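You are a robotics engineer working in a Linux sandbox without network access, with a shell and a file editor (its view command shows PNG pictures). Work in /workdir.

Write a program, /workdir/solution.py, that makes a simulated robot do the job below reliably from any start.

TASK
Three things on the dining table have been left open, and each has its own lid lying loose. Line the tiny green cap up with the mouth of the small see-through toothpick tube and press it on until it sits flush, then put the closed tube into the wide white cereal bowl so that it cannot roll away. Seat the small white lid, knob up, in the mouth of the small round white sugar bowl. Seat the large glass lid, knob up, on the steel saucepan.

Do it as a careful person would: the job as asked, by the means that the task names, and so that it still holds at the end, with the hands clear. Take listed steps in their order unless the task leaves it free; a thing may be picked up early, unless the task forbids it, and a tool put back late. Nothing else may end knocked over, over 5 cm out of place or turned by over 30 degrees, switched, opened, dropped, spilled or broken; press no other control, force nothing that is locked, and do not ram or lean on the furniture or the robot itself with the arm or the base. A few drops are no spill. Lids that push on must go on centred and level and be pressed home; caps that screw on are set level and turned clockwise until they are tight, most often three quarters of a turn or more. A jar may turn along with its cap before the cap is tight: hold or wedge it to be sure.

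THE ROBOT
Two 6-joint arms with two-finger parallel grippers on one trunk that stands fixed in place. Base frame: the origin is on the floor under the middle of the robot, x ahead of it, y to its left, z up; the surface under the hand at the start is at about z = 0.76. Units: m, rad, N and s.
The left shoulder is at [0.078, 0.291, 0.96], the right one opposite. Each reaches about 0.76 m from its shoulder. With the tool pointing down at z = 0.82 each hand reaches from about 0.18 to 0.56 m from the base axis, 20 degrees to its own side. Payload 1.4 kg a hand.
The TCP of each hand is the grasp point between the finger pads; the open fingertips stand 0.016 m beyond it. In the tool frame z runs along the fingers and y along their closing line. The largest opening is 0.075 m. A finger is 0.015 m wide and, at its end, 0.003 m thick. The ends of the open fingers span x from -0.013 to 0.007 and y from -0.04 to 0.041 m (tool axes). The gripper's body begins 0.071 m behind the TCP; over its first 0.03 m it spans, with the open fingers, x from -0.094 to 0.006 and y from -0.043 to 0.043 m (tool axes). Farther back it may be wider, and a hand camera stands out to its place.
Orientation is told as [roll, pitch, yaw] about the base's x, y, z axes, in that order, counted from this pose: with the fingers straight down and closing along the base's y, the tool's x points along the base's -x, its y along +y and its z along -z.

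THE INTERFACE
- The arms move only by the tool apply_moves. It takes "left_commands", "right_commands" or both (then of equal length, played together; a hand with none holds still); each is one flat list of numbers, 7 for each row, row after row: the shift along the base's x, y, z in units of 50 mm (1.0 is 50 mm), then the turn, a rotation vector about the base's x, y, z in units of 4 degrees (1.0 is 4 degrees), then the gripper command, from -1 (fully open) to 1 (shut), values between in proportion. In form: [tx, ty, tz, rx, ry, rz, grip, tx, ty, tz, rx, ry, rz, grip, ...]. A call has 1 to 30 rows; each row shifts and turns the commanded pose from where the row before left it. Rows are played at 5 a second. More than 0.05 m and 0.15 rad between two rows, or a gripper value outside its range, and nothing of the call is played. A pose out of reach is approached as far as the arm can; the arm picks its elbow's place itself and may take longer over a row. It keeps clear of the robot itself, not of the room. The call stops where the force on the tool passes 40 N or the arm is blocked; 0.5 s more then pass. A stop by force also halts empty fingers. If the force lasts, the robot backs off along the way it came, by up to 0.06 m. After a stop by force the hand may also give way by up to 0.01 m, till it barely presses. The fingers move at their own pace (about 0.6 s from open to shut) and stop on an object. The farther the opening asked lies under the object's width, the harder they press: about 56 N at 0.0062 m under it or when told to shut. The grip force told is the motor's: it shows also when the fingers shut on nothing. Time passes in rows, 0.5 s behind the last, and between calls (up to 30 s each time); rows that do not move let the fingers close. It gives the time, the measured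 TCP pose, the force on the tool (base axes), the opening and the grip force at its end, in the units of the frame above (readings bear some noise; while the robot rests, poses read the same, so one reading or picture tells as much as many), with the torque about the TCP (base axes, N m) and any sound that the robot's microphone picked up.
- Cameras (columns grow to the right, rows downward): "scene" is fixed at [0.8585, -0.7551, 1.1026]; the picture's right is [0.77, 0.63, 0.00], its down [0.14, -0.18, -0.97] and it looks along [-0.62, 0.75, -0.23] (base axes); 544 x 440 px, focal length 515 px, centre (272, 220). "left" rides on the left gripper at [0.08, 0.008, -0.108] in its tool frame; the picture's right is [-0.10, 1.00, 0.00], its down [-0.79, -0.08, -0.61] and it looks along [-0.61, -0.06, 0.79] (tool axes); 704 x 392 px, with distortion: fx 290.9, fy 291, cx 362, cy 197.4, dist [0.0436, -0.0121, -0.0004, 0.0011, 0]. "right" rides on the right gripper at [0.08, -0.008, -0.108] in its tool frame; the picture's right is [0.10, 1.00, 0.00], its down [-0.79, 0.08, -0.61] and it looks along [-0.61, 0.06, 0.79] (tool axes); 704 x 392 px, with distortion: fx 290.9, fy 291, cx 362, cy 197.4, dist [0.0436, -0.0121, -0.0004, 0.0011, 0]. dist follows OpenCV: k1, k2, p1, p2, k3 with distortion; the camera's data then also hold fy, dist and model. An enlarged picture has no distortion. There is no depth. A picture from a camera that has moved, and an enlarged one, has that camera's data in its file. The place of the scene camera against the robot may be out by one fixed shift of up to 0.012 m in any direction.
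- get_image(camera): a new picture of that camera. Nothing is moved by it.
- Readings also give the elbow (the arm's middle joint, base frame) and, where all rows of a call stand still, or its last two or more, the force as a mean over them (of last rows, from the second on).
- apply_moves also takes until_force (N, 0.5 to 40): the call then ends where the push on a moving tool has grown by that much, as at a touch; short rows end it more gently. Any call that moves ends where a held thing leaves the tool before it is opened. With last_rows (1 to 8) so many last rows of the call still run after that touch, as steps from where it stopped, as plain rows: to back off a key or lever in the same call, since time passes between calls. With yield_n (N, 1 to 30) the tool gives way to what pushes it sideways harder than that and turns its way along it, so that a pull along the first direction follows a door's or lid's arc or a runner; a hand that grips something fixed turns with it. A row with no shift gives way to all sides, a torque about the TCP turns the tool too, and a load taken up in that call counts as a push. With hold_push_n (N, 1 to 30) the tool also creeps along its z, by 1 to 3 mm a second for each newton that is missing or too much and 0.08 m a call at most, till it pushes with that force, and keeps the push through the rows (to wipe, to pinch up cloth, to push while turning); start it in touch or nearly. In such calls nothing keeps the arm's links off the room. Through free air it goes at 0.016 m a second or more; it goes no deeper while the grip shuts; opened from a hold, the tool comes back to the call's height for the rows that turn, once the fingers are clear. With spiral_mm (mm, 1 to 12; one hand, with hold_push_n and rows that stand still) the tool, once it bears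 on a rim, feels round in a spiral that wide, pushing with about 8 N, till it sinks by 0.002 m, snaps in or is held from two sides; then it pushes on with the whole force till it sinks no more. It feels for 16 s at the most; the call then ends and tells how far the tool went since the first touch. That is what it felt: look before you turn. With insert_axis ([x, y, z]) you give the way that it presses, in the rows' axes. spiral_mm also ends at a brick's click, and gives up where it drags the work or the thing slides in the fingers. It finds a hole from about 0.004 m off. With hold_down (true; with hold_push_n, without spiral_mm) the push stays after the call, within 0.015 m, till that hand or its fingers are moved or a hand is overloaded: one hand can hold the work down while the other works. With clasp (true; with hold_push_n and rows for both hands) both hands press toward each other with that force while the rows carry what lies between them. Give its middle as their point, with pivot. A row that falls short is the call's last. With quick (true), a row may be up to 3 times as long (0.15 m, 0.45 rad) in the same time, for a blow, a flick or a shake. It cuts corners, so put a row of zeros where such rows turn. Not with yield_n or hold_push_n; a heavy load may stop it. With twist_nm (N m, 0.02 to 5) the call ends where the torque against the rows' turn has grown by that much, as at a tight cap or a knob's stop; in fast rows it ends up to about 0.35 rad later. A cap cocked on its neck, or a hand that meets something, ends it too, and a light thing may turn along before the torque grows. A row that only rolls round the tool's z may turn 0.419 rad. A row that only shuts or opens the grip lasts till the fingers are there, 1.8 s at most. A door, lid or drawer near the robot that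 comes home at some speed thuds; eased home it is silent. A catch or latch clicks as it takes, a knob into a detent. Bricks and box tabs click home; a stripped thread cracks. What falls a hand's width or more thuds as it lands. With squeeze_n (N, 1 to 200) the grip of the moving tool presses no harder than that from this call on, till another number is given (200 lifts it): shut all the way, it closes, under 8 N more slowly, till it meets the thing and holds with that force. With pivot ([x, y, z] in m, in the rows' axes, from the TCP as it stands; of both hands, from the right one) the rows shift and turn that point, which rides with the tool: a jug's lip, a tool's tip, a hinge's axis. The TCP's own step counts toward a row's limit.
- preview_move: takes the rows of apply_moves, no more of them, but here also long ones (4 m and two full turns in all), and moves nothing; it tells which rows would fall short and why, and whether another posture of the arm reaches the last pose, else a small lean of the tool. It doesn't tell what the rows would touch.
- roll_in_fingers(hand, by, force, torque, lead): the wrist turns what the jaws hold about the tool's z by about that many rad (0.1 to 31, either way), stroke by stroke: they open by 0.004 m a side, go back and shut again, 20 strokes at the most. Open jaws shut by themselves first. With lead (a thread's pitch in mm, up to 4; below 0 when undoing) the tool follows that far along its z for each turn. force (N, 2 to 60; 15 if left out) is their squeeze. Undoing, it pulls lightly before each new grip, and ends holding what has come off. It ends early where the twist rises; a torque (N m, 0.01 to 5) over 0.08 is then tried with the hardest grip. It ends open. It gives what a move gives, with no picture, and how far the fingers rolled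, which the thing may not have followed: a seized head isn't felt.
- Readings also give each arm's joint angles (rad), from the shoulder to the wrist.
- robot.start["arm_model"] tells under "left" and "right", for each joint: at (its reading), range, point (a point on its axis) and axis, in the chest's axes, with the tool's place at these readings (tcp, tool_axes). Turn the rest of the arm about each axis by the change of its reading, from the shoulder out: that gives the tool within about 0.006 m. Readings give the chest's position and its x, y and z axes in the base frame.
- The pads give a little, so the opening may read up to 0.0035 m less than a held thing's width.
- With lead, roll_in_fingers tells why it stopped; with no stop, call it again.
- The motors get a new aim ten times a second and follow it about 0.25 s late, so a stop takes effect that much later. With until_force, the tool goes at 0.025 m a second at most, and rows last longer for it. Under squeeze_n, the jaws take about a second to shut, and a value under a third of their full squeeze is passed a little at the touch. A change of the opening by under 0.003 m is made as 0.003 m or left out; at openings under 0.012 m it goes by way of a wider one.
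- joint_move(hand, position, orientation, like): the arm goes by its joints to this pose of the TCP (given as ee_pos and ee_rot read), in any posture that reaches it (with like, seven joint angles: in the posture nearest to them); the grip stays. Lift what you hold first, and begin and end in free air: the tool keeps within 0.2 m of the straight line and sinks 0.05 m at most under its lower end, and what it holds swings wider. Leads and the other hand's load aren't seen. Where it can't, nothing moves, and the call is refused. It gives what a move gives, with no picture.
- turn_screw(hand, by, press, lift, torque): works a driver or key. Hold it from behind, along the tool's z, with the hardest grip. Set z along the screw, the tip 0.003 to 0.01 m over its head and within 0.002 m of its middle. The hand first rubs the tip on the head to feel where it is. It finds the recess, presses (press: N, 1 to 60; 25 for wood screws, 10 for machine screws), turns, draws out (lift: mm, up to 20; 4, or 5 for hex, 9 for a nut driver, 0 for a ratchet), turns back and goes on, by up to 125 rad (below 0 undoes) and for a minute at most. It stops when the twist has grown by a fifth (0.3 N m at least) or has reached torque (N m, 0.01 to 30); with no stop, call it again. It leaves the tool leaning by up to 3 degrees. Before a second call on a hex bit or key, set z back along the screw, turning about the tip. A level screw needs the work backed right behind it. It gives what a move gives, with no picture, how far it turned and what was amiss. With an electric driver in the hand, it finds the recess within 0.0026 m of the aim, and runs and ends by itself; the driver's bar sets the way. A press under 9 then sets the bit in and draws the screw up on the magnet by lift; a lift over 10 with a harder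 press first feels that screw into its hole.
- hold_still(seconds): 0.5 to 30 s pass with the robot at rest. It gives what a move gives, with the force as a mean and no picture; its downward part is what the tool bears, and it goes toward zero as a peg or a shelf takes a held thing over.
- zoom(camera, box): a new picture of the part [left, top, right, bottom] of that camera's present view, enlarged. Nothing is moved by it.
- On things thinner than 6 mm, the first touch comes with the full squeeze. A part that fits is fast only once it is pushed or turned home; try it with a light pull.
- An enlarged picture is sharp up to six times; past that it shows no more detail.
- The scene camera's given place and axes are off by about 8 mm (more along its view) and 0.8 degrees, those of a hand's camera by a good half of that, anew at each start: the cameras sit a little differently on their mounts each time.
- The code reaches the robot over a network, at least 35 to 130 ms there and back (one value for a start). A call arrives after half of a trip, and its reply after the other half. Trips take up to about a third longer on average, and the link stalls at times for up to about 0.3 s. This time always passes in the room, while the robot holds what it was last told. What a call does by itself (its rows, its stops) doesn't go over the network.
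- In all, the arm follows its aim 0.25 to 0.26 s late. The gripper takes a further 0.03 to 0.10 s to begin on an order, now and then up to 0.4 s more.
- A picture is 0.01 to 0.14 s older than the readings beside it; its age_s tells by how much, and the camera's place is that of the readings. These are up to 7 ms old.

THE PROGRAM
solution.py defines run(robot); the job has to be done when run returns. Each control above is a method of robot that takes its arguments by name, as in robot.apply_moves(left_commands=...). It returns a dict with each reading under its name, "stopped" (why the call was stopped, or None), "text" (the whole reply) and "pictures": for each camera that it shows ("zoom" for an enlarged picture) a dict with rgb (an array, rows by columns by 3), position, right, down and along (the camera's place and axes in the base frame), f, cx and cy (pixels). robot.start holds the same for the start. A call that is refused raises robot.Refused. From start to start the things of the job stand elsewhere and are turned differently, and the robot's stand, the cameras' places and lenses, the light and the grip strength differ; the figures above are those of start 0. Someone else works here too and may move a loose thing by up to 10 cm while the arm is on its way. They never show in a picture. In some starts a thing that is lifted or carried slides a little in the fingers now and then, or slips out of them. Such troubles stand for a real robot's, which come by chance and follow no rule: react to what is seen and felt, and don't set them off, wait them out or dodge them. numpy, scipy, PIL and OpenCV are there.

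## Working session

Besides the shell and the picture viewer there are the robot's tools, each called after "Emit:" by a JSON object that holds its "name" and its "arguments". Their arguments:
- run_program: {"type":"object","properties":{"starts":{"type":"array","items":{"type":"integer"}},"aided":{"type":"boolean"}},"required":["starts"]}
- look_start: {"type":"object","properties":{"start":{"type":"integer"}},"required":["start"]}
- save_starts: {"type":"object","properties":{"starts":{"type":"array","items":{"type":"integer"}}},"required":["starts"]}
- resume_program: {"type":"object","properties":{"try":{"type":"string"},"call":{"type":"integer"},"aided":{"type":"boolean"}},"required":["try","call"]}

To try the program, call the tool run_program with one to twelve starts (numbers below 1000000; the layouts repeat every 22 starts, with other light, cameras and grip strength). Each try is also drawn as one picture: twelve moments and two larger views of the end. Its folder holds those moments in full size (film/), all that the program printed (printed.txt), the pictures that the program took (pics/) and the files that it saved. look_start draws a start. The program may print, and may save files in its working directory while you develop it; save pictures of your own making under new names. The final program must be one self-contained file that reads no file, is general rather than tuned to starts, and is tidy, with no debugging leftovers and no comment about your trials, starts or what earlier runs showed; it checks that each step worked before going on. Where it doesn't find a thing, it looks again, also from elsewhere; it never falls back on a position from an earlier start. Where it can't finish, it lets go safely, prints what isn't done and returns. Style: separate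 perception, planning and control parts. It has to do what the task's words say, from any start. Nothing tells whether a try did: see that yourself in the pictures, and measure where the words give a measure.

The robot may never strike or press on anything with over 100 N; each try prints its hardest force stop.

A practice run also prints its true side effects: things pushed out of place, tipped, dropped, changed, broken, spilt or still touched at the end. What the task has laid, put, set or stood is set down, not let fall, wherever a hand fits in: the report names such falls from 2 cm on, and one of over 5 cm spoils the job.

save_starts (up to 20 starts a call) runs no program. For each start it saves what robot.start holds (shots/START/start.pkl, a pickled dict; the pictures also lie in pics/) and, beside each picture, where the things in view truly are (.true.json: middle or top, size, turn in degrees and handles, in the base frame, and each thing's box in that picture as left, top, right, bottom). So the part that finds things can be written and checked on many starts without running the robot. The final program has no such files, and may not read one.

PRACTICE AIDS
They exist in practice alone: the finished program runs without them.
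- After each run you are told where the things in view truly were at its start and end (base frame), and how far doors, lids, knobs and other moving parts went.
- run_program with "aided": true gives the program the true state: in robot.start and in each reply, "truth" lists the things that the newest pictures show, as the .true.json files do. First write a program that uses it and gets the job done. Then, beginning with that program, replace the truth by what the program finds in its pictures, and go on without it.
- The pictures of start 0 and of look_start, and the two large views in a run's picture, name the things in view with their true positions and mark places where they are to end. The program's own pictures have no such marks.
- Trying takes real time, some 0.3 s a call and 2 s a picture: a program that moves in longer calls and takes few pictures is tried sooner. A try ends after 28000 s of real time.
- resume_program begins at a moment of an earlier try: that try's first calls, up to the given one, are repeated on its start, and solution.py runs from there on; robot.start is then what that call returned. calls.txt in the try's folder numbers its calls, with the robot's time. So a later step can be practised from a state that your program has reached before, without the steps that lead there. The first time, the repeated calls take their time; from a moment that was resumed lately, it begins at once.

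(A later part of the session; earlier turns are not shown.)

```bash
cd /workdir && cat src/c_vision.py src/d_world.py
```

```text
# ---------------------------------------------------------------------------------------------------------------------
# Perception: pictures and contour fits
# ---------------------------------------------------------------------------------------------------------------------

Fit = namedtuple("Fit", "pose information pull quality coverage")


def camera_pose(picture):
    u, _, vt = np.linalg.svd(np.column_stack([picture["right"], picture["down"], picture["along"]]))
    return pose(u @ vt, picture["position"])


def convex_hides(hull, points, eye, margin):
    """Which points have the convex hull, grown by `margin`, between them and the eye."""
    planes = ConvexHull(hull).equations
    start = points @ planes[:, :3].T + planes[:, 3] - margin
    rate = (eye - points) @ planes[:, :3].T
    crossing = -start / np.where(np.abs(rate) < 1e-12, 1e-12, rate)
    enters = np.where(rate < 0, crossing, 0).max(axis=1)
    leaves = np.where(rate >= 0, crossing, 1).min(axis=1)
    return np.maximum(enters, 0) < np.minimum(leaves, 1)


class View:
    """One picture, freed of distortion, with its camera's pose and whatever may stand in the way."""

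    def __init__(self, picture):
        rgb = np.ascontiguousarray(picture["rgb"], np.uint8)
        self.f = np.array([picture["f"], picture.get("fy", picture["f"])], float)
        self.centre = np.array([picture["cx"], picture["cy"]], float) - 0.5
        self.valid = np.ones(rgb.shape[:2], np.uint8)
        if picture.get("dist") is not None:
            K = np.array([[self.f[0], 0, self.centre[0]], [0, self.f[1], self.centre[1]], [0, 0, 1]])
            maps = cv2.initUndistortRectifyMap(K, np.array(picture["dist"], float), None, K, rgb.shape[1::-1], cv2.CV_32FC1)
            rgb = cv2.remap(rgb, *maps, cv2.INTER_CUBIC, borderMode=cv2.BORDER_REPLICATE)
            self.valid = cv2.remap(self.valid, *maps, cv2.INTER_NEAREST)
        self.valid = cv2.erode(self.valid, np.ones((5, 5)), borderValue=0)
        self.free = self.valid.copy()
        self.pose = camera_pose(picture)
        self.lab = cv2.GaussianBlur(cv2.cvtColor(rgb.astype(np.float32) / 255, cv2.COLOR_RGB2Lab), (0, 0), 0.7)
        self.gx, self.gy = (cv2.Sobel(self.lab, -1, *order, scale=0.25) for order in ((1, 0), (0, 1)))
        self.faint = np.clip(1.5 * np.median(np.linalg.norm(self.gx, axis=2)), 0.5, 4.0)
        self.hulls, self.solids, self.fields = [], [], {}

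    @property
    def eye(self):
        return self.pose[:3, 3]

    def depth(self, points):
        return (np.asarray(points) - self.eye) @ self.pose[:3, 2]

    def project(self, points):
        local = (np.asarray(points, float) - self.eye) @ self.pose[:3, :3]
        return np.clip(local[..., :2] / np.maximum(local[..., 2:], 1e-4) * self.f + self.centre, -9000, 9000)

    def rays(self, pixels):
        xy = (np.asarray(pixels, float) - self.centre) / self.f
        return unit(np.concatenate([xy, np.ones_like(xy[..., :1])], axis=-1) @ self.pose[:3, :3].T)

    def on_level(self, pixels, z):
        rays = self.rays(pixels)
        return self.eye + rays * (z - self.eye[2]) / np.minimum(rays[..., 2:], -1e-3)

    def sample(self, image, pixels, method=cv2.INTER_LINEAR):
        flat = pixels.astype(np.float32).reshape(len(pixels), -1, 2)
        return cv2.remap(image, flat, None, method).reshape(pixels.shape[:-1] + image.shape[2:])

    def shows(self, pixels):
        """Which pixels lie in the picture and off the camera's own hand."""
        return self.sample(self.free, pixels, cv2.INTER_NEAREST) > 0

    def mask(self, hulls, grow):
        """Leaves out the pixels that show these hulls."""
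        covered = np.zeros_like(self.valid)
        for hull in hulls:
            cv2.fillConvexPoly(covered, cv2.convexHull(np.round(self.project(hull)).astype(np.int32)), 1)
        self.free = self.valid & (cv2.distanceTransform(1 - covered, cv2.DIST_L2, 3) > grow)

    def hidden(self, points):
        hidden = ~self.shows(self.project(points))
        for hull in self.hulls:
            hidden |= convex_hides(hull, points, self.eye, 1.5 * MM)
        for shape, T in self.solids:
            hidden |= shape.hides(apply(inverse(T), points), apply(inverse(T), self.eye))
        return hidden

    def contour(self, shape, T, count=None):
        across = shape.radius * self.f[0] / max(self.depth(apply(T, shape.middle)), 0.03)
        points, tangents = shape.contour(apply(inverse(T), self.eye), count or int(np.clip(1.5 * across, 20, 140)))
        return apply(T, points), tangents @ T[:3, :3].T

    def normals(self, points, tangents):
        return unit(self.project(points + 1e-4 * tangents) - self.project(points))[:, ::-1] * [1, -1]

    def edge_field(self, blur):
        """Edge directions as doubled-angle vectors, blurred: lines add up and texture cancels."""
        if blur not in self.fields:
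            xx, yy, xy = ((a * b).sum(2) for a, b in ((self.gx, self.gx), (self.gy, self.gy), (self.gx, self.gy)))
            weight = self.free / (xx + yy + (2 * self.faint) ** 2)
            field = np.dstack([(xx - yy) * weight, 2 * xy * weight]).astype(np.float32)
            field -= cv2.GaussianBlur(field, (0, 0), 4 * blur) * 0.5
            self.fields[blur] = cv2.GaussianBlur(field, (0, 0), blur)
        return self.fields[blur]

    def edge_offsets(self, pixels, normals, spread):
        """How far (px) along each normal the best edge lies, and how clear it is (0 to 1)."""
        steps = np.arange(-int(2.5 * spread) - 2, int(2.5 * spread) + 3)
        line = pixels[:, None] + steps[None, :, None] * normals[:, None]
        tangents = normals[:, ::-1] * [1, -1]
        gx, gy = (sum(self.sample(g, line + side * tangents[:, None]) for side in (-1.5, 0, 1.5)) / 3
                  for g in (self.gx, self.gy))
        slope = np.linalg.norm(gx * normals[:, None, :1] + gy * normals[:, None, 1:], axis=2)
        aligned = slope ** 2 / ((gx ** 2 + gy ** 2).sum(2) + 1e-6) * self.shows(line)
        before, peak, after = slope[:, :-2], slope[:, 1:-1], slope[:, 2:]
        offset = steps[1:-1] + np.clip(0.5 * (after - before) / np.maximum(2 * peak - before - after, 1e-6), -0.5, 0.5)
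        clear = ((peak > before) & (peak >= after)) * aligned[:, 1:-1] ** 3 * peak ** 2 / (peak ** 2 + self.faint ** 2)
        best = np.argmax(clear * (peak + 1) ** 0.2 * np.exp(-0.5 * (offset / spread) ** 2), axis=1)
        rows = np.arange(len(pixels))
        return offset[rows, best], clear[rows, best]


def fit_contour(view, shape, start, prior, covariance, spread):
    """Draws the shape's contour from `start` onto the picture's edges, held by the prior pose and its covariance."""
    T, stiffness = start, np.linalg.inv(covariance)
    finest = np.clip(view.f[0] / 900, 1.0, 1.6)
    for spread in list(np.geomspace(max(spread, 2 * finest), 1.3 * finest, 6)) + [1.3 * finest]:
        points, tangents = view.contour(shape, T)
        seen = ~view.hidden(points) if len(points) else np.zeros(0, bool)
        if seen.sum() < 12:
            return None
        points, normals = points[seen], view.normals(points[seen], tangents[seen])
        pixels = view.project(points)
        offset, clear = view.edge_offsets(pixels, normals, spread)
        gain = np.stack([((view.project(points + 1e-5 * e) - pixels) * normals).sum(1) for e in T[:3, :3].T], 1) / 1e-5
        J = np.hstack([gain, np.cross(apply(inverse(T), points), gain)])
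        home, step = pose_twist(inverse(T) @ prior), np.zeros(6)
        for _ in range(3):
            weight = clear / (1 + ((offset - J @ step) / (0.6 * spread)) ** 2) ** 2
            weight *= min(1.0, 40 / len(points)) / (0.5 * spread) ** 2
            information = (J.T * weight) @ J
            step = np.linalg.solve(information + stiffness, (J.T * weight) @ offset + stiffness @ home)
        T = T @ twist_pose(step)
    residual = offset - J @ step
    quality = np.mean(clear * np.exp(-0.5 * (residual / (1.2 * finest)) ** 2))
    return Fit(T, information, (J.T * weight) @ residual, quality, seen.mean())


def search_contour(view, shape, orientations, region, place, scales, keep):
    """The likeliest poses of the shape with its middle in the pixel region (left, top, right, bottom), each with the
    precision it was sought to. `place` turns pixels into the points where the middle would be."""
    tile, found = 48 * max(1.0, view.f[0] / 400), []
    columns, rows = (np.linspace(a, b, int((b - a) / tile) + 2) for a, b in (region[::2], region[1::2]))
    for (left, right), (top, bottom) in itertools.product(zip(columns, columns[1:]), zip(rows, rows[1:])):
        centre = place(np.array([left + right, top + bottom]) / 2)
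        if not 0.05 < view.depth(centre) < 1.0:
            continue
        across = shape.size * view.f[0] / view.depth(centre)
        blur = min((1.5, 2.5, 4.0, 6.0), key=lambda b: abs(b - 0.04 * across))
        grid = np.stack(np.meshgrid(np.arange(left, right, 1.3 * blur), np.arange(top, bottom, 1.3 * blur)), -1).reshape(-1, 2)
        middles = view.eye + np.vstack([(place(grid) - view.eye) * scale for scale in scales])
        for R in orientations:
            points, tangents = view.contour(shape, pose(R, centre - R @ shape.middle), 36)
            if not len(points):
                continue
            x, y = view.normals(points, tangents).T
            pixels = view.project(points - centre + middles[:, None])
            field = view.sample(view.edge_field(blur), pixels)
            seen = np.maximum(view.shows(pixels).sum(1), 0.6 * len(points))
            score = (field[..., 0] * (x * x - y * y) + field[..., 1] * 2 * x * y).sum(1) / seen * blur ** 0.7
            best = score.argmax()
            found.append((score[best], pose(R, middles[best] - R @ shape.middle), blur))
    chosen = []
    for _, T, blur in sorted(found, key=lambda entry: -entry[0]):
        if len(chosen) < keep and all(np.linalg.norm(apply(T, shape.middle) - apply(other, shape.middle)) > 0.3 * shape.size
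                                      or angle_between(T[:3, 2], other[:3, 2]) > 12 * DEG for other, _ in chosen):
            chosen.append((T, blur))
    return chosen


def colour_spots(view, colour, area=4e-4):
    """Pixels of the blobs, strongest first, that stand out from their surroundings by a colour (its product with their
    Lab values is greater by 1 or more) and would cover about `area` square metres on the table."""
    contrast = (view.lab @ colour).astype(np.float32)
    background = (cv2.medianBlur(np.clip(contrast * 6 + 128, 0, 255).astype(np.uint8), 61) - 128.0) / 6
    excess = cv2.GaussianBlur(contrast - background, (0, 0), 1.2) * view.free
    spots = []
    for level in (1.0, 1.5, 2.2):
        count, labels, stats, centroids = cv2.connectedComponentsWithStats((excess > level).astype(np.uint8))
        for k in range(1, count):
            point = view.on_level(centroids[k], TABLE + 0.011)
            covered = stats[k, cv2.CC_STAT_AREA] * view.depth(point) ** 3 / np.linalg.norm(point - view.eye) / view.f[0] ** 2
            if 0.2 * area < covered < 3.5 * area and all(np.linalg.norm(point - other) > 0.025 for _, other, _ in spots):
                spots.append((excess[labels == k].mean() * min(1.0, covered / area) ** 0.5, point, centroids[k]))
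    return [pixel for _, _, pixel in sorted(spots, key=lambda spot: -spot[0])]


def finger_tip(lightness, guess):
    """The pixel of the dark finger's end near `guess`, or None where the background is too dark to tell."""
    left, top = np.round(guess - [34, 36]).astype(int)
    patch = cv2.resize(lightness[top:top + 80, left:left + 68], None, fx=4, fy=4, interpolation=cv2.INTER_CUBIC)
    finger = np.percentile(patch[-40:], 15)
    level = (np.median(patch[:100]) + finger) / 2
    for _ in range(2):
        labels = cv2.connectedComponents((patch < level).astype(np.uint8))[1]
        foot = labels[-1][labels[-1] > 0]
        if not len(foot):
            return None
        rows, columns = np.nonzero(labels == np.bincount(foot).argmax())
        end, across = rows.min(), columns[rows < rows.min() + 8]
        if end < 20 or np.ptp(across) > 32:
            return None
        behind = np.median(patch[end - 18:end - 8, across.min():across.max() + 1])
        if behind < finger + 15:
            return None
        level = (behind + finger) / 2
    return np.array([left + (across.mean() + 0.5) / 4 - 0.5, top + end / 4 - 0.5])


# ---------------------------------------------------------------------------------------------------------------------
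# Perception: one Kalman filter for where the hands, their cameras and the things truly are
# ---------------------------------------------------------------------------------------------------------------------

def variances(shift, turn):
    return np.diag(np.r_[np.broadcast_to(shift, 3), np.broadcast_to(turn, 3)] ** 2)


def surprise(expected, found, covariance):
    """By how many standard errors a found pose lies off the expected one; a turn about the own axis doesn't count."""
    error = pose_twist(inverse(expected) @ found)[:5]
    return np.sqrt(error @ np.linalg.solve(covariance[:5, :5], error))


class Hand:
    """A hand's readings and what is known of their errors: joint offsets, passing play, and the camera's mount."""

    def __init__(self, side, start, index):
        self.side, self.sign = side, 1 if side == "left" else -1
        self.kinematics = Kinematics(start["arm_model"][side], np.array(start["chest position"]))
        self.offsets, self.play = np.zeros(6), np.zeros(6)
        self.offset_index, self.play_index, self.mount_index = (slice(index + k, index + k + 6) for k in (0, 6, 12))
        self.read(start)
        self.given_mount = inverse(self.reading) @ camera_pose(start["pictures"][side])
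        self.mount = self.given_mount.copy()

    def read(self, reply):
        turn = Rotation.from_euler("xyz", reply[self.side + "_ee_rot"]).as_matrix()
        self.reading = pose(turn @ TOOL_DOWN, reply[self.side + "_ee_pos"])
        self.opening = reply[self.side + "_opening"]

    def true_pose(self, reading):
        q = self.kinematics.joints(reading)[0]
        return advanced(self.kinematics.chain(q + self.offsets)[0] @ inverse(self.kinematics.chain(q)[0]) @ reading, self.play)

    def reading_for(self, goal):
        reading = goal
        for _ in range(3):
            reading = advanced(reading, difference(goal, self.true_pose(reading)))
        return reading

    @property
    def pose(self):
        return self.true_pose(self.reading)

    @property
    def camera(self):
        return self.pose @ self.mount

    def margin(self, poses):
        """Joint margins (rad) at true tool poses, one or a stack, with the offsets allowed for."""
        return self.kinematics.margin(poses, self.offsets)


class Thing:
    """A thing of the job. Its pose is kept in the base frame, or in the tool frame while a hand holds it. A thing that
    is no longer `sure` keeps its last pose, as an obstacle, until it is found again."""

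    def __init__(self, name, index):
        self.name, self.kind, self.index = name, KINDS[name], slice(index, index + 6)
        self.shape, self.small = self.kind.shape, self.kind.colour is not None
        self.holder, self.local, self.sure, self.last_seen = None, None, False, None

    @property
    def known(self):
        return self.local is not None

    @property
    def pose(self):
        return self.holder.pose @ self.local if self.holder else self.local

    @property
    def middle(self):
        return apply(self.pose, self.shape.middle)

    @property
    def axis(self):
        return self.pose[:3, 2]


class World:
    PLAY = variances(1.5 * MM, 0.25 * DEG)

    def __init__(self, start):
        self.hands = {side: Hand(side, start, 18 * k) for k, side in enumerate(("left", "right"))}
        self.things = {name: Thing(name, 36 + 6 * k) for k, name in enumerate(KINDS)}
        self.P = np.eye(36 + 6 * len(self.things))
        for hand in self.hands.values():
            self._reset(hand.offset_index, np.diag(np.array([0.7, 1.4, 1.4, 2.8, 0.9, 2.2]) * DEG) ** 2)
            self._reset(hand.play_index, self.PLAY)
            self._reset(hand.mount_index, variances(3.5 * MM, 0.4 * DEG))

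    def other(self, hand):
        return next(other for other in self.hands.values() if other is not hand)

    def held_by(self, hand):
        return [thing for thing in self.things.values() if thing.holder is hand]

    def _reset(self, index, covariance):
        self.P[index, :] = self.P[:, index] = 0
        self.P[index, index] = covariance

    def note_readings(self, reply):
        """Takes new readings; the farther a hand has moved, the less is known of its play."""
        for hand in self.hands.values():
            before = hand.reading
            hand.read(reply)
            step = difference(hand.reading, before)
            way = np.linalg.norm(step[:3]) + 0.15 * np.linalg.norm(step[3:])
            if way > 0.6 * MM:
                kept = 0.93 * np.exp(-way / 0.15)
                hand.play *= kept
                self.P[hand.play_index, :] *= kept
                self.P[:, hand.play_index] *= kept
                self.P[hand.play_index, hand.play_index] += (1 - kept ** 2) * self.PLAY
                self.P[hand.offset_index, hand.offset_index] += np.eye(6) * (0.12 * DEG) ** 2 * way

    def spread(self, thing, T, shift, turn, axes=np.eye(3)):
        """The covariance, in the thing's own frame, of errors about its middle that are given along `axes`."""
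        A = adjoint(inverse(T) @ pose(axes, apply(T, thing.shape.middle)))
        return A @ variances(shift, turn) @ A.T

    def place(self, thing, T, shift, turn, holder=None):
        """Puts a thing at the base pose T, with these standard errors along the base's axes (the tool's, if held)."""
        thing.holder, thing.local, thing.sure = holder, inverse(holder.pose) @ T if holder else T, True
        self._reset(thing.index, self.spread(thing, T, shift, turn, holder.pose[:3, :3] if holder else np.eye(3)))

    def rest(self, thing, T, shift):
        """Puts a thing on the table, where its height and lean are known, or less surely on a vessel's floor."""
        raised_by = apply(T, thing.shape.middle)[2] - thing.shape.resting_height(T[:3, :3]) - TABLE
        height, lean = (0.4 * MM, 0.2 * DEG) if raised_by < 2 * MM else (2.5 * MM, 6 * DEG)
        self.place(thing, T, [shift, shift, height], [lean, lean, 10 * DEG])

    def floor_under(self, point):
        """The level on which a small thing would lie under a point."""
        vessels = [self.things[name] for name in VESSELS if self.things[name].known]
        return TABLE + VESSEL_FLOOR * any(np.linalg.norm((point - vessel.middle)[:2]) < 0.65 * vessel.shape.radius for vessel in vessels)

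    def forget(self, thing):
        thing.holder, thing.local, thing.sure = None, None, False

    def lose(self, thing):
        """Forgets a thing that has fallen, but for the place under it."""
        thing.last_seen = thing.middle * [1, 1, 0] + UP * (self.floor_under(thing.middle) + 0.011)
        self.forget(thing)

    def loosen(self, thing, amount=1.0):
        """Allows for a slide between the fingers, or a nudge on the table."""
        if thing.holder:
            slack = self.spread(thing, thing.pose, np.array([4, 0.2, 4]) * MM, np.array([1.5, 8, 1.5]) * DEG, thing.holder.pose[:3, :3])
        else:
            slack = self.spread(thing, thing.pose, np.array([6, 6, 0]) * MM, np.array([0, 0, 8]) * DEG)
        self.P[thing.index, thing.index] += amount ** 2 * slack

    def jolt(self, hand):
        """Allows for the arm's bending under a change of load, which its readings don't show."""
        self.P[hand.play_index, hand.play_index] += variances(2.5 * MM, 0.6 * DEG)

    def _hand_jacobian(self, hand):
        J = np.zeros((6, len(self.P)))
        J[:, hand.offset_index] = hand.kinematics.chain(hand.kinematics.joints(hand.reading)[0] + hand.offsets)[1]
        J[:, hand.play_index] = adjoint(pose(np.eye(3), hand.pose[:3, 3]))
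        return J

    def tilt_error(self, hand):
        """The standard error (rad) of how the hand leans."""
        J = self._hand_jacobian(hand)[3:5]
        return np.sqrt(np.trace(J @ self.P @ J.T))

    def _jacobian(self, hand, thing):
        """How the state moves the thing, in its own frame, against the hand's camera."""
        J = -self._hand_jacobian(hand)
        J[:, hand.mount_index] = -adjoint(hand.camera)
        if thing.holder:
            J += self._hand_jacobian(thing.holder)
        J = adjoint(inverse(thing.pose)) @ J
        J[:, thing.index] = np.eye(6)
        return J

    def uncertainty(self, hand, thing):
        """Covariance of the thing's pose as the hand's camera sees it."""
        J = self._jacobian(hand, thing)
        return J @ self.P @ J.T + variances(0.3 * MM, 0.2 * DEG)

    def _correct(self, change):
        for hand in self.hands.values():
            hand.offsets += change[hand.offset_index]
            hand.play += change[hand.play_index]
            hand.mount = hand.mount @ twist_pose(change[hand.mount_index])
        for thing in self.things.values():
            if thing.known:
                thing.local = thing.local @ twist_pose(change[thing.index])

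    def observe(self, hand, thing, view, fit):
        """Takes in a contour fit, allowing for the errors of the thing's model."""
        seen = inverse(view.pose) @ fit.pose
        distance = view.depth(apply(fit.pose, thing.shape.middle))
        floor = self.spread(thing, fit.pose, [0.15 * MM, 0.15 * MM, 0.012 * distance], 0.4 * DEG, view.pose[:3, :3])
        temper = np.linalg.inv(np.eye(6) + fit.information @ floor)
        information, pull = temper @ fit.information, temper @ fit.pull
        total = np.zeros(len(self.P))
        for _ in range(3):
            J = self._jacobian(hand, thing)
            target = inverse(thing.pose) @ hand.camera @ seen
            error = np.r_[target[:3, 3], rotvec(turn_onto(UP, target[:3, 2]))]
            gain = self.P @ J.T @ np.linalg.inv(np.eye(6) + information @ J @ self.P @ J.T)
            change = gain @ (information @ (error + J @ total) + pull) - total
            self._correct(change)
            total += change
        self.P -= gain @ information @ J @ self.P
        self.P = (self.P + self.P.T) / 2
        thing.sure, thing.last_seen = True, thing.middle

    def observe_tips(self, hand, view, pixels):
        """Takes in where the ends of the open fingers show, which ties the camera to the tool."""
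        tips, pixels = Gripper.tips(hand.opening), np.ravel(pixels)

        def projected(twist):
            local = apply(inverse(hand.mount @ twist_pose(twist)), tips)
            return (local[:, :2] / local[:, 2:] * view.f + view.centre).ravel()

        total = np.zeros(len(self.P))
        for _ in range(3):
            J = np.zeros((4, len(self.P)))
            J[:, hand.mount_index] = np.array([projected(1e-5 * e) - projected(np.zeros(6)) for e in np.eye(6)]).T / 1e-5
            weight = np.linalg.inv(J @ self.P @ J.T + 0.6 ** 2 * np.eye(4))
            error = pixels - projected(np.zeros(6)) + J @ total
            if not total.any() and error @ weight @ error > 25:
                return False
            change = self.P @ J.T @ weight @ error - total
            self._correct(change)
            total += change
        self.P -= self.P @ J.T @ weight @ J @ self.P
        return True
```

```bash
cd /workdir && cat src/e_eyes.py
```

```text
# ---------------------------------------------------------------------------------------------------------------------
# Perception: looking for the things and keeping track of them
# ---------------------------------------------------------------------------------------------------------------------

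Proposal = namedtuple("Proposal", "thing resting fit")


def quality_of(fit):
    return fit.quality if fit else 0.0


def merit_of(proposal):
    """A proposal's quality, marked down where little of the thing shows."""
    return proposal.fit.quality - 0.25 * max(0.8 - proposal.fit.coverage, 0) if proposal else 0.0


def best_fit(fits):
    return max(fits, key=quality_of, default=None)


def in_work_area(point):
    return 0.15 < point[0] < 0.88 and abs(point[1]) < 0.62


class Eyes:
    """Takes pictures with the hands' cameras and brings the world up to date from them."""

    FAIR, GOOD = 0.48, 0.68

    def __init__(self, robot, world):
        self.robot, self.world = robot, world
        self.wide = {hand: View(robot.start["pictures"][side]) for side, hand in world.hands.items()}
        self.tip_views = dict.fromkeys(self.wide, 0)

    def take(self, hand, points=None, border=0.0):
        """A picture from the hand's camera: whole, or enlarged so as to show `points` and a border (m) round them."""
        wide = self.wide[hand]
        wide.pose, size = hand.camera, np.array(wide.valid.shape[::-1])
        if points is not None:
            pixels, pad = wide.project(points), border * wide.f[0] / max(np.mean(wide.depth(points)), 0.05)
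            low, high = np.clip([pixels.min(axis=0) - pad, pixels.max(axis=0) + pad], 0, size)
            half = size / 2 * max(np.max((high - low) / size), 1 / 6)
            if half[0] < 0.42 * size[0]:
                middle = np.clip((low + high) / 2, half, size - half)
                box = [int(value) for value in np.r_[middle - half, middle + half]]
                return self._open(hand, self.robot.zoom(camera=hand.side, box=box)["pictures"]["zoom"])
        view = self._open(hand, self.robot.get_image(camera=hand.side)["pictures"][hand.side])
        self.calibrate(hand, view)
        return view

    def _open(self, hand, picture):
        hand.reading = camera_pose(picture) @ inverse(hand.given_mount)
        return View(picture)

    def calibrate(self, hand, view):
        """Ties the camera to the tool by the ends of the open fingers, in the first few pictures that show them."""
        if self.tip_views[hand] >= 3 or hand.opening < Gripper.WIDEST - MM:
            return
        view.pose = hand.camera
        guesses = view.project(apply(hand.pose, Gripper.tips(hand.opening)))
        found = [finger_tip(view.lab[..., 0], guess) for guess in guesses]
        if all(tip is not None for tip in found) and self.world.observe_tips(hand, view, found):
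            self.tip_views[hand] += 1

    def _aim(self, hand, view, thing):
        """Gives the view its camera's best known pose, and all that may hide the thing."""
        view.pose = hand.camera
        hulls = {other: [apply(other.pose, hull) for hull in Gripper.hulls(other.opening)] for other in self.wide}
        own = hulls.pop(hand)[:-2]
        view.hulls = [hull for parts in hulls.values() for hull in parts]
        view.solids = [(other.shape, other.pose) for other in self.world.things.values() if other.sure and other is not thing]
        if thing.holder is hand and thing.small:
            view.hulls += own
            view.mask([], 0)
        else:
            view.mask(own, view.f[0] * (0.008 if self.tip_views[hand] else 0.03))

    def _fit(self, view, thing, start, covariance, spread, coverage=0.2):
        """A convincing fit of the thing's contour that agrees with what is believed of its pose, or None."""
        fit = fit_contour(view, thing.shape, start, thing.pose, covariance, spread)
        if quality_of(fit) > self.FAIR and fit.coverage > coverage and surprise(thing.pose, fit.pose, covariance) < 4.5:
            return fit

    def _match(self, hand, view, thing):
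        """The best fit within the present uncertainty of the thing's pose."""
        shape, R, depth = thing.shape, thing.pose[:3, :3], view.depth(thing.middle)
        covariance = self.world.uncertainty(hand, thing)
        J = (view.pose[:3, :2].T @ R) @ np.hstack([np.eye(3), np.cross(np.eye(3), shape.middle).T])
        scatter = np.sqrt(np.linalg.eigvalsh(J @ covariance @ J.T)[-1]) * view.f[0] / depth
        starts = [(thing.pose, min(scatter, 4.0))]
        if scatter > 2.5:
            centre, reach = view.project(thing.middle), 3 * scatter + 4
            sizes, directions = np.linalg.eigh(covariance[3:5, 3:5])
            lean = np.r_[directions[:, 1] * np.sqrt(sizes[1]), 0]
            leans = (-2, -1, 0, 1, 2) if np.linalg.norm(lean) > 3 * DEG else (0,)

            def place(pixels):
                rays = view.rays(pixels)
                return view.eye + rays * depth / (rays @ view.pose[:3, 2])[..., None]

            starts += search_contour(view, shape, [R @ rotation(k * lean) for k in leans], np.r_[centre - reach, centre + reach],
                                     place, (0.95, 1, 1.05), 3)
        return best_fit([self._fit(view, thing, start, covariance, 1.5 * spread) for start, spread in starts])

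    def _shown(self, view, thing):
        """The share of the thing's contour that the view should show."""
        if view.depth(thing.middle) < 0.05:
            return 0.0
        points = view.contour(thing.shape, thing.pose)[0]
        return 1 - view.hidden(points).mean() if len(points) else 0.0

    def track(self, hand, view, thing):
        """Finds the thing about where it is believed to be, if need be after allowing for a slide or a nudge.
        Returns whether it was there."""
        self._aim(hand, view, thing)
        if self._shown(view, thing) < 0.15:
            return False
        fit = self._match(hand, view, thing)
        if quality_of(fit) < self.GOOD:
            before = self.world.P.copy()
            self.world.loosen(thing)
            self.world.jolt(hand)
            wider = self._match(hand, view, thing)
            if quality_of(wider) > max(quality_of(fit), self.FAIR) + 0.06:
                fit = wider
            else:
                self.world.P = before
        if fit:
            self.world.observe(hand, thing, view, fit)
            thing.sure = True
        return bool(fit)

    def _toned_right(self, view, thing, T):
        """Whether the thing at T would be about as light or dark against the table as its kind is."""
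        def lightness(points):
            points = points[~view.hidden(points)]
            return view.sample(view.lab[..., 0], view.project(points)) if len(points) else np.zeros(0)

        r, z, low, high = thing.kind.tone
        around = np.array([level_direction(heading * DEG) for heading in range(0, 360, 10)])
        ring = around * r * MM + UP * z * MM
        own = lightness(apply(T, ring[~thing.shape.hides(ring, apply(inverse(T), view.eye))]))
        table = lightness(apply(T, around * 1.5 * thing.shape.radius))
        return len(own) > 3 and len(table) > 3 and low <= np.percentile(own, 30) / np.median(table) <= high

    def propose(self, hand, view, thing, region=None, floor=TABLE):
        """The best match for a thing lying on a level, in the whole picture or a pixel region of it, or None."""
        shape, found = thing.shape, []
        before = thing.holder, thing.local, thing.sure, self.world.P.copy()
        self._aim(hand, view, thing)
        region = np.r_[0, 0, view.valid.shape[::-1]] if region is None else region
        scales = (0.92, 1, 1.08) if self.world.tilt_error(hand) > 1.5 * DEG else (1,)

        def consider(start, spread):
            middle = view.on_level(view.project(apply(start, shape.middle)), floor + shape.resting_height(start[:3, :3]))
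            resting = pose(start[:3, :3], middle - start[:3, :3] @ shape.middle)
            self.world.rest(thing, resting, 0.03)
            fit = self._fit(view, thing, start, self.world.uncertainty(hand, thing), spread, 0.4)
            if fit and in_work_area(middle) and (thing.small or self._toned_right(view, thing, fit.pose)):
                found.append(Proposal(thing, resting, fit))

        for height, rests in itertools.groupby(thing.kind.rests, lambda R: round(shape.resting_height(R), 4)):
            rests = list(rests)
            place = functools.partial(view.on_level, z=floor + height)
            for start, blur in search_contour(view, shape, rests, region, place, scales, 6 if rests[1:] else 4):
                consider(start, 1.5 * blur)
        if found:
            best = max(found, key=merit_of)
            middle = apply(best.fit.pose, shape.middle)
            for scale in (-0.08, -0.04, 0.04, 0.08):
                consider(shifted(best.resting, middle + scale * (middle - view.eye) - apply(best.resting, shape.middle)), 3)
        thing.holder, thing.local, thing.sure, self.world.P = before
        return max(found, key=merit_of, default=None)

    def _accept(self, hand, view, proposal):
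        self.world.rest(proposal.thing, proposal.resting, 0.03)
        self.world.observe(hand, proposal.thing, view, proposal.fit)

    def _place_taken(self, proposal):
        return any(np.linalg.norm((other.middle - proposal.resting[:3, 3])[:2]) < 0.75 * (other.shape.radius + proposal.thing.shape.radius)
                   for other in self.world.things.values() if other.sure and not other.small and not other.holder)

    def review(self, hand, view):
        """Checks all the larger things that a whole picture should show, and seeks those that are missing."""
        large = [thing for thing in self.world.things.values() if not thing.small and not thing.holder]
        for thing in large:
            if thing.known and not self.track(hand, view, thing) and self._shown(view, thing) > 0.55:
                thing.sure = False
        proposals = [self.propose(hand, view, thing) for thing in large if not thing.sure]
        for proposal in sorted(filter(None, proposals), key=merit_of, reverse=True):
            if merit_of(proposal) > self.FAIR + 0.08 and not self._place_taken(proposal):
                self._accept(hand, view, proposal)

    def _region(self, view, point, reach):
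        centre, reach = view.project(point), reach * view.f[0] / view.depth(point)
        return np.r_[centre - reach, centre + reach]

    def likely_spots(self, hand, view, thing):
        """Where a whole picture may show a small thing: the spots of its colour that lie in free view."""
        self._aim(hand, view, thing)
        spots = []
        for pixel in colour_spots(view, thing.kind.colour):
            floor = self.world.floor_under(view.on_level(pixel, TABLE + VESSEL_FLOOR + 0.011))
            spots.append(view.on_level(pixel, floor + 0.011))
        return [spot for spot in spots if in_work_area(spot) and not view.hidden(spot[None] + 0.008 * UP)[0]]

    def seek(self, hand, view, thing):
        """Seeks a small thing in enlarged pictures of the likeliest spots."""
        found = []
        for spot in self.likely_spots(hand, view, thing)[:5]:
            close = self.take(hand, spot[None], 1.7 * thing.shape.size)
            close.pose = hand.camera
            region = self._region(close, spot, 0.8 * thing.shape.size)
            found.append((close, self.propose(hand, close, thing, region, self.world.floor_under(spot))))
            if merit_of(found[-1][1]) > self.GOOD - 0.06:
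                break
        close, proposal = max(found, key=lambda entry: merit_of(entry[1]), default=(None, None))
        if merit_of(proposal) > self.FAIR + 0.06:
            self._accept(hand, close, proposal)

    def glance(self, hand, *wanted):
        """Takes a whole picture, reviews it, and seeks the wanted small things that are missing."""
        view = self.take(hand)
        self.review(hand, view)
        for thing in wanted:
            if thing.small and not thing.sure:
                self.seek(hand, view, thing)

    def inspect(self, hand, *things):
        """Takes a close picture of the things. Returns, for each, whether it was there."""
        view = self.take(hand, np.vstack([apply(thing.pose, thing.shape.surface()) for thing in things]), 0.01)
        return [self.track(hand, view, thing) for thing in things]

    def cap_gap(self, hand, closed):
        """How far (m) the cap stands off from flush on the closed tube, by a close picture; None if in doubt."""
        view = self.take(hand, apply(closed.pose, closed.shape.surface()), 0.01)
        self._aim(hand, view, closed)
        cap, tube, expected = KINDS["cap"].shape, KINDS["tube"].shape, ahead(closed.pose, CAP_HOME)
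        top = fit_contour(view, cap, expected, expected, variances(MM, 2 * DEG), 8)
        if quality_of(top) > self.FAIR:
            view.solids.append((cap, top.pose))
            home, covariance = ahead(top.pose, -CAP_HOME), variances(np.array([1.5, 1.5, 3]) * MM, 2.5 * DEG)
            body = best_fit([fit_contour(view, tube, ahead(home, -gap), home, covariance, 8) for gap in np.arange(0, 5) * MM])
            if quality_of(body) > self.FAIR:
                return (inverse(body.pose) @ top.pose)[2, 3] - CAP_HOME
```

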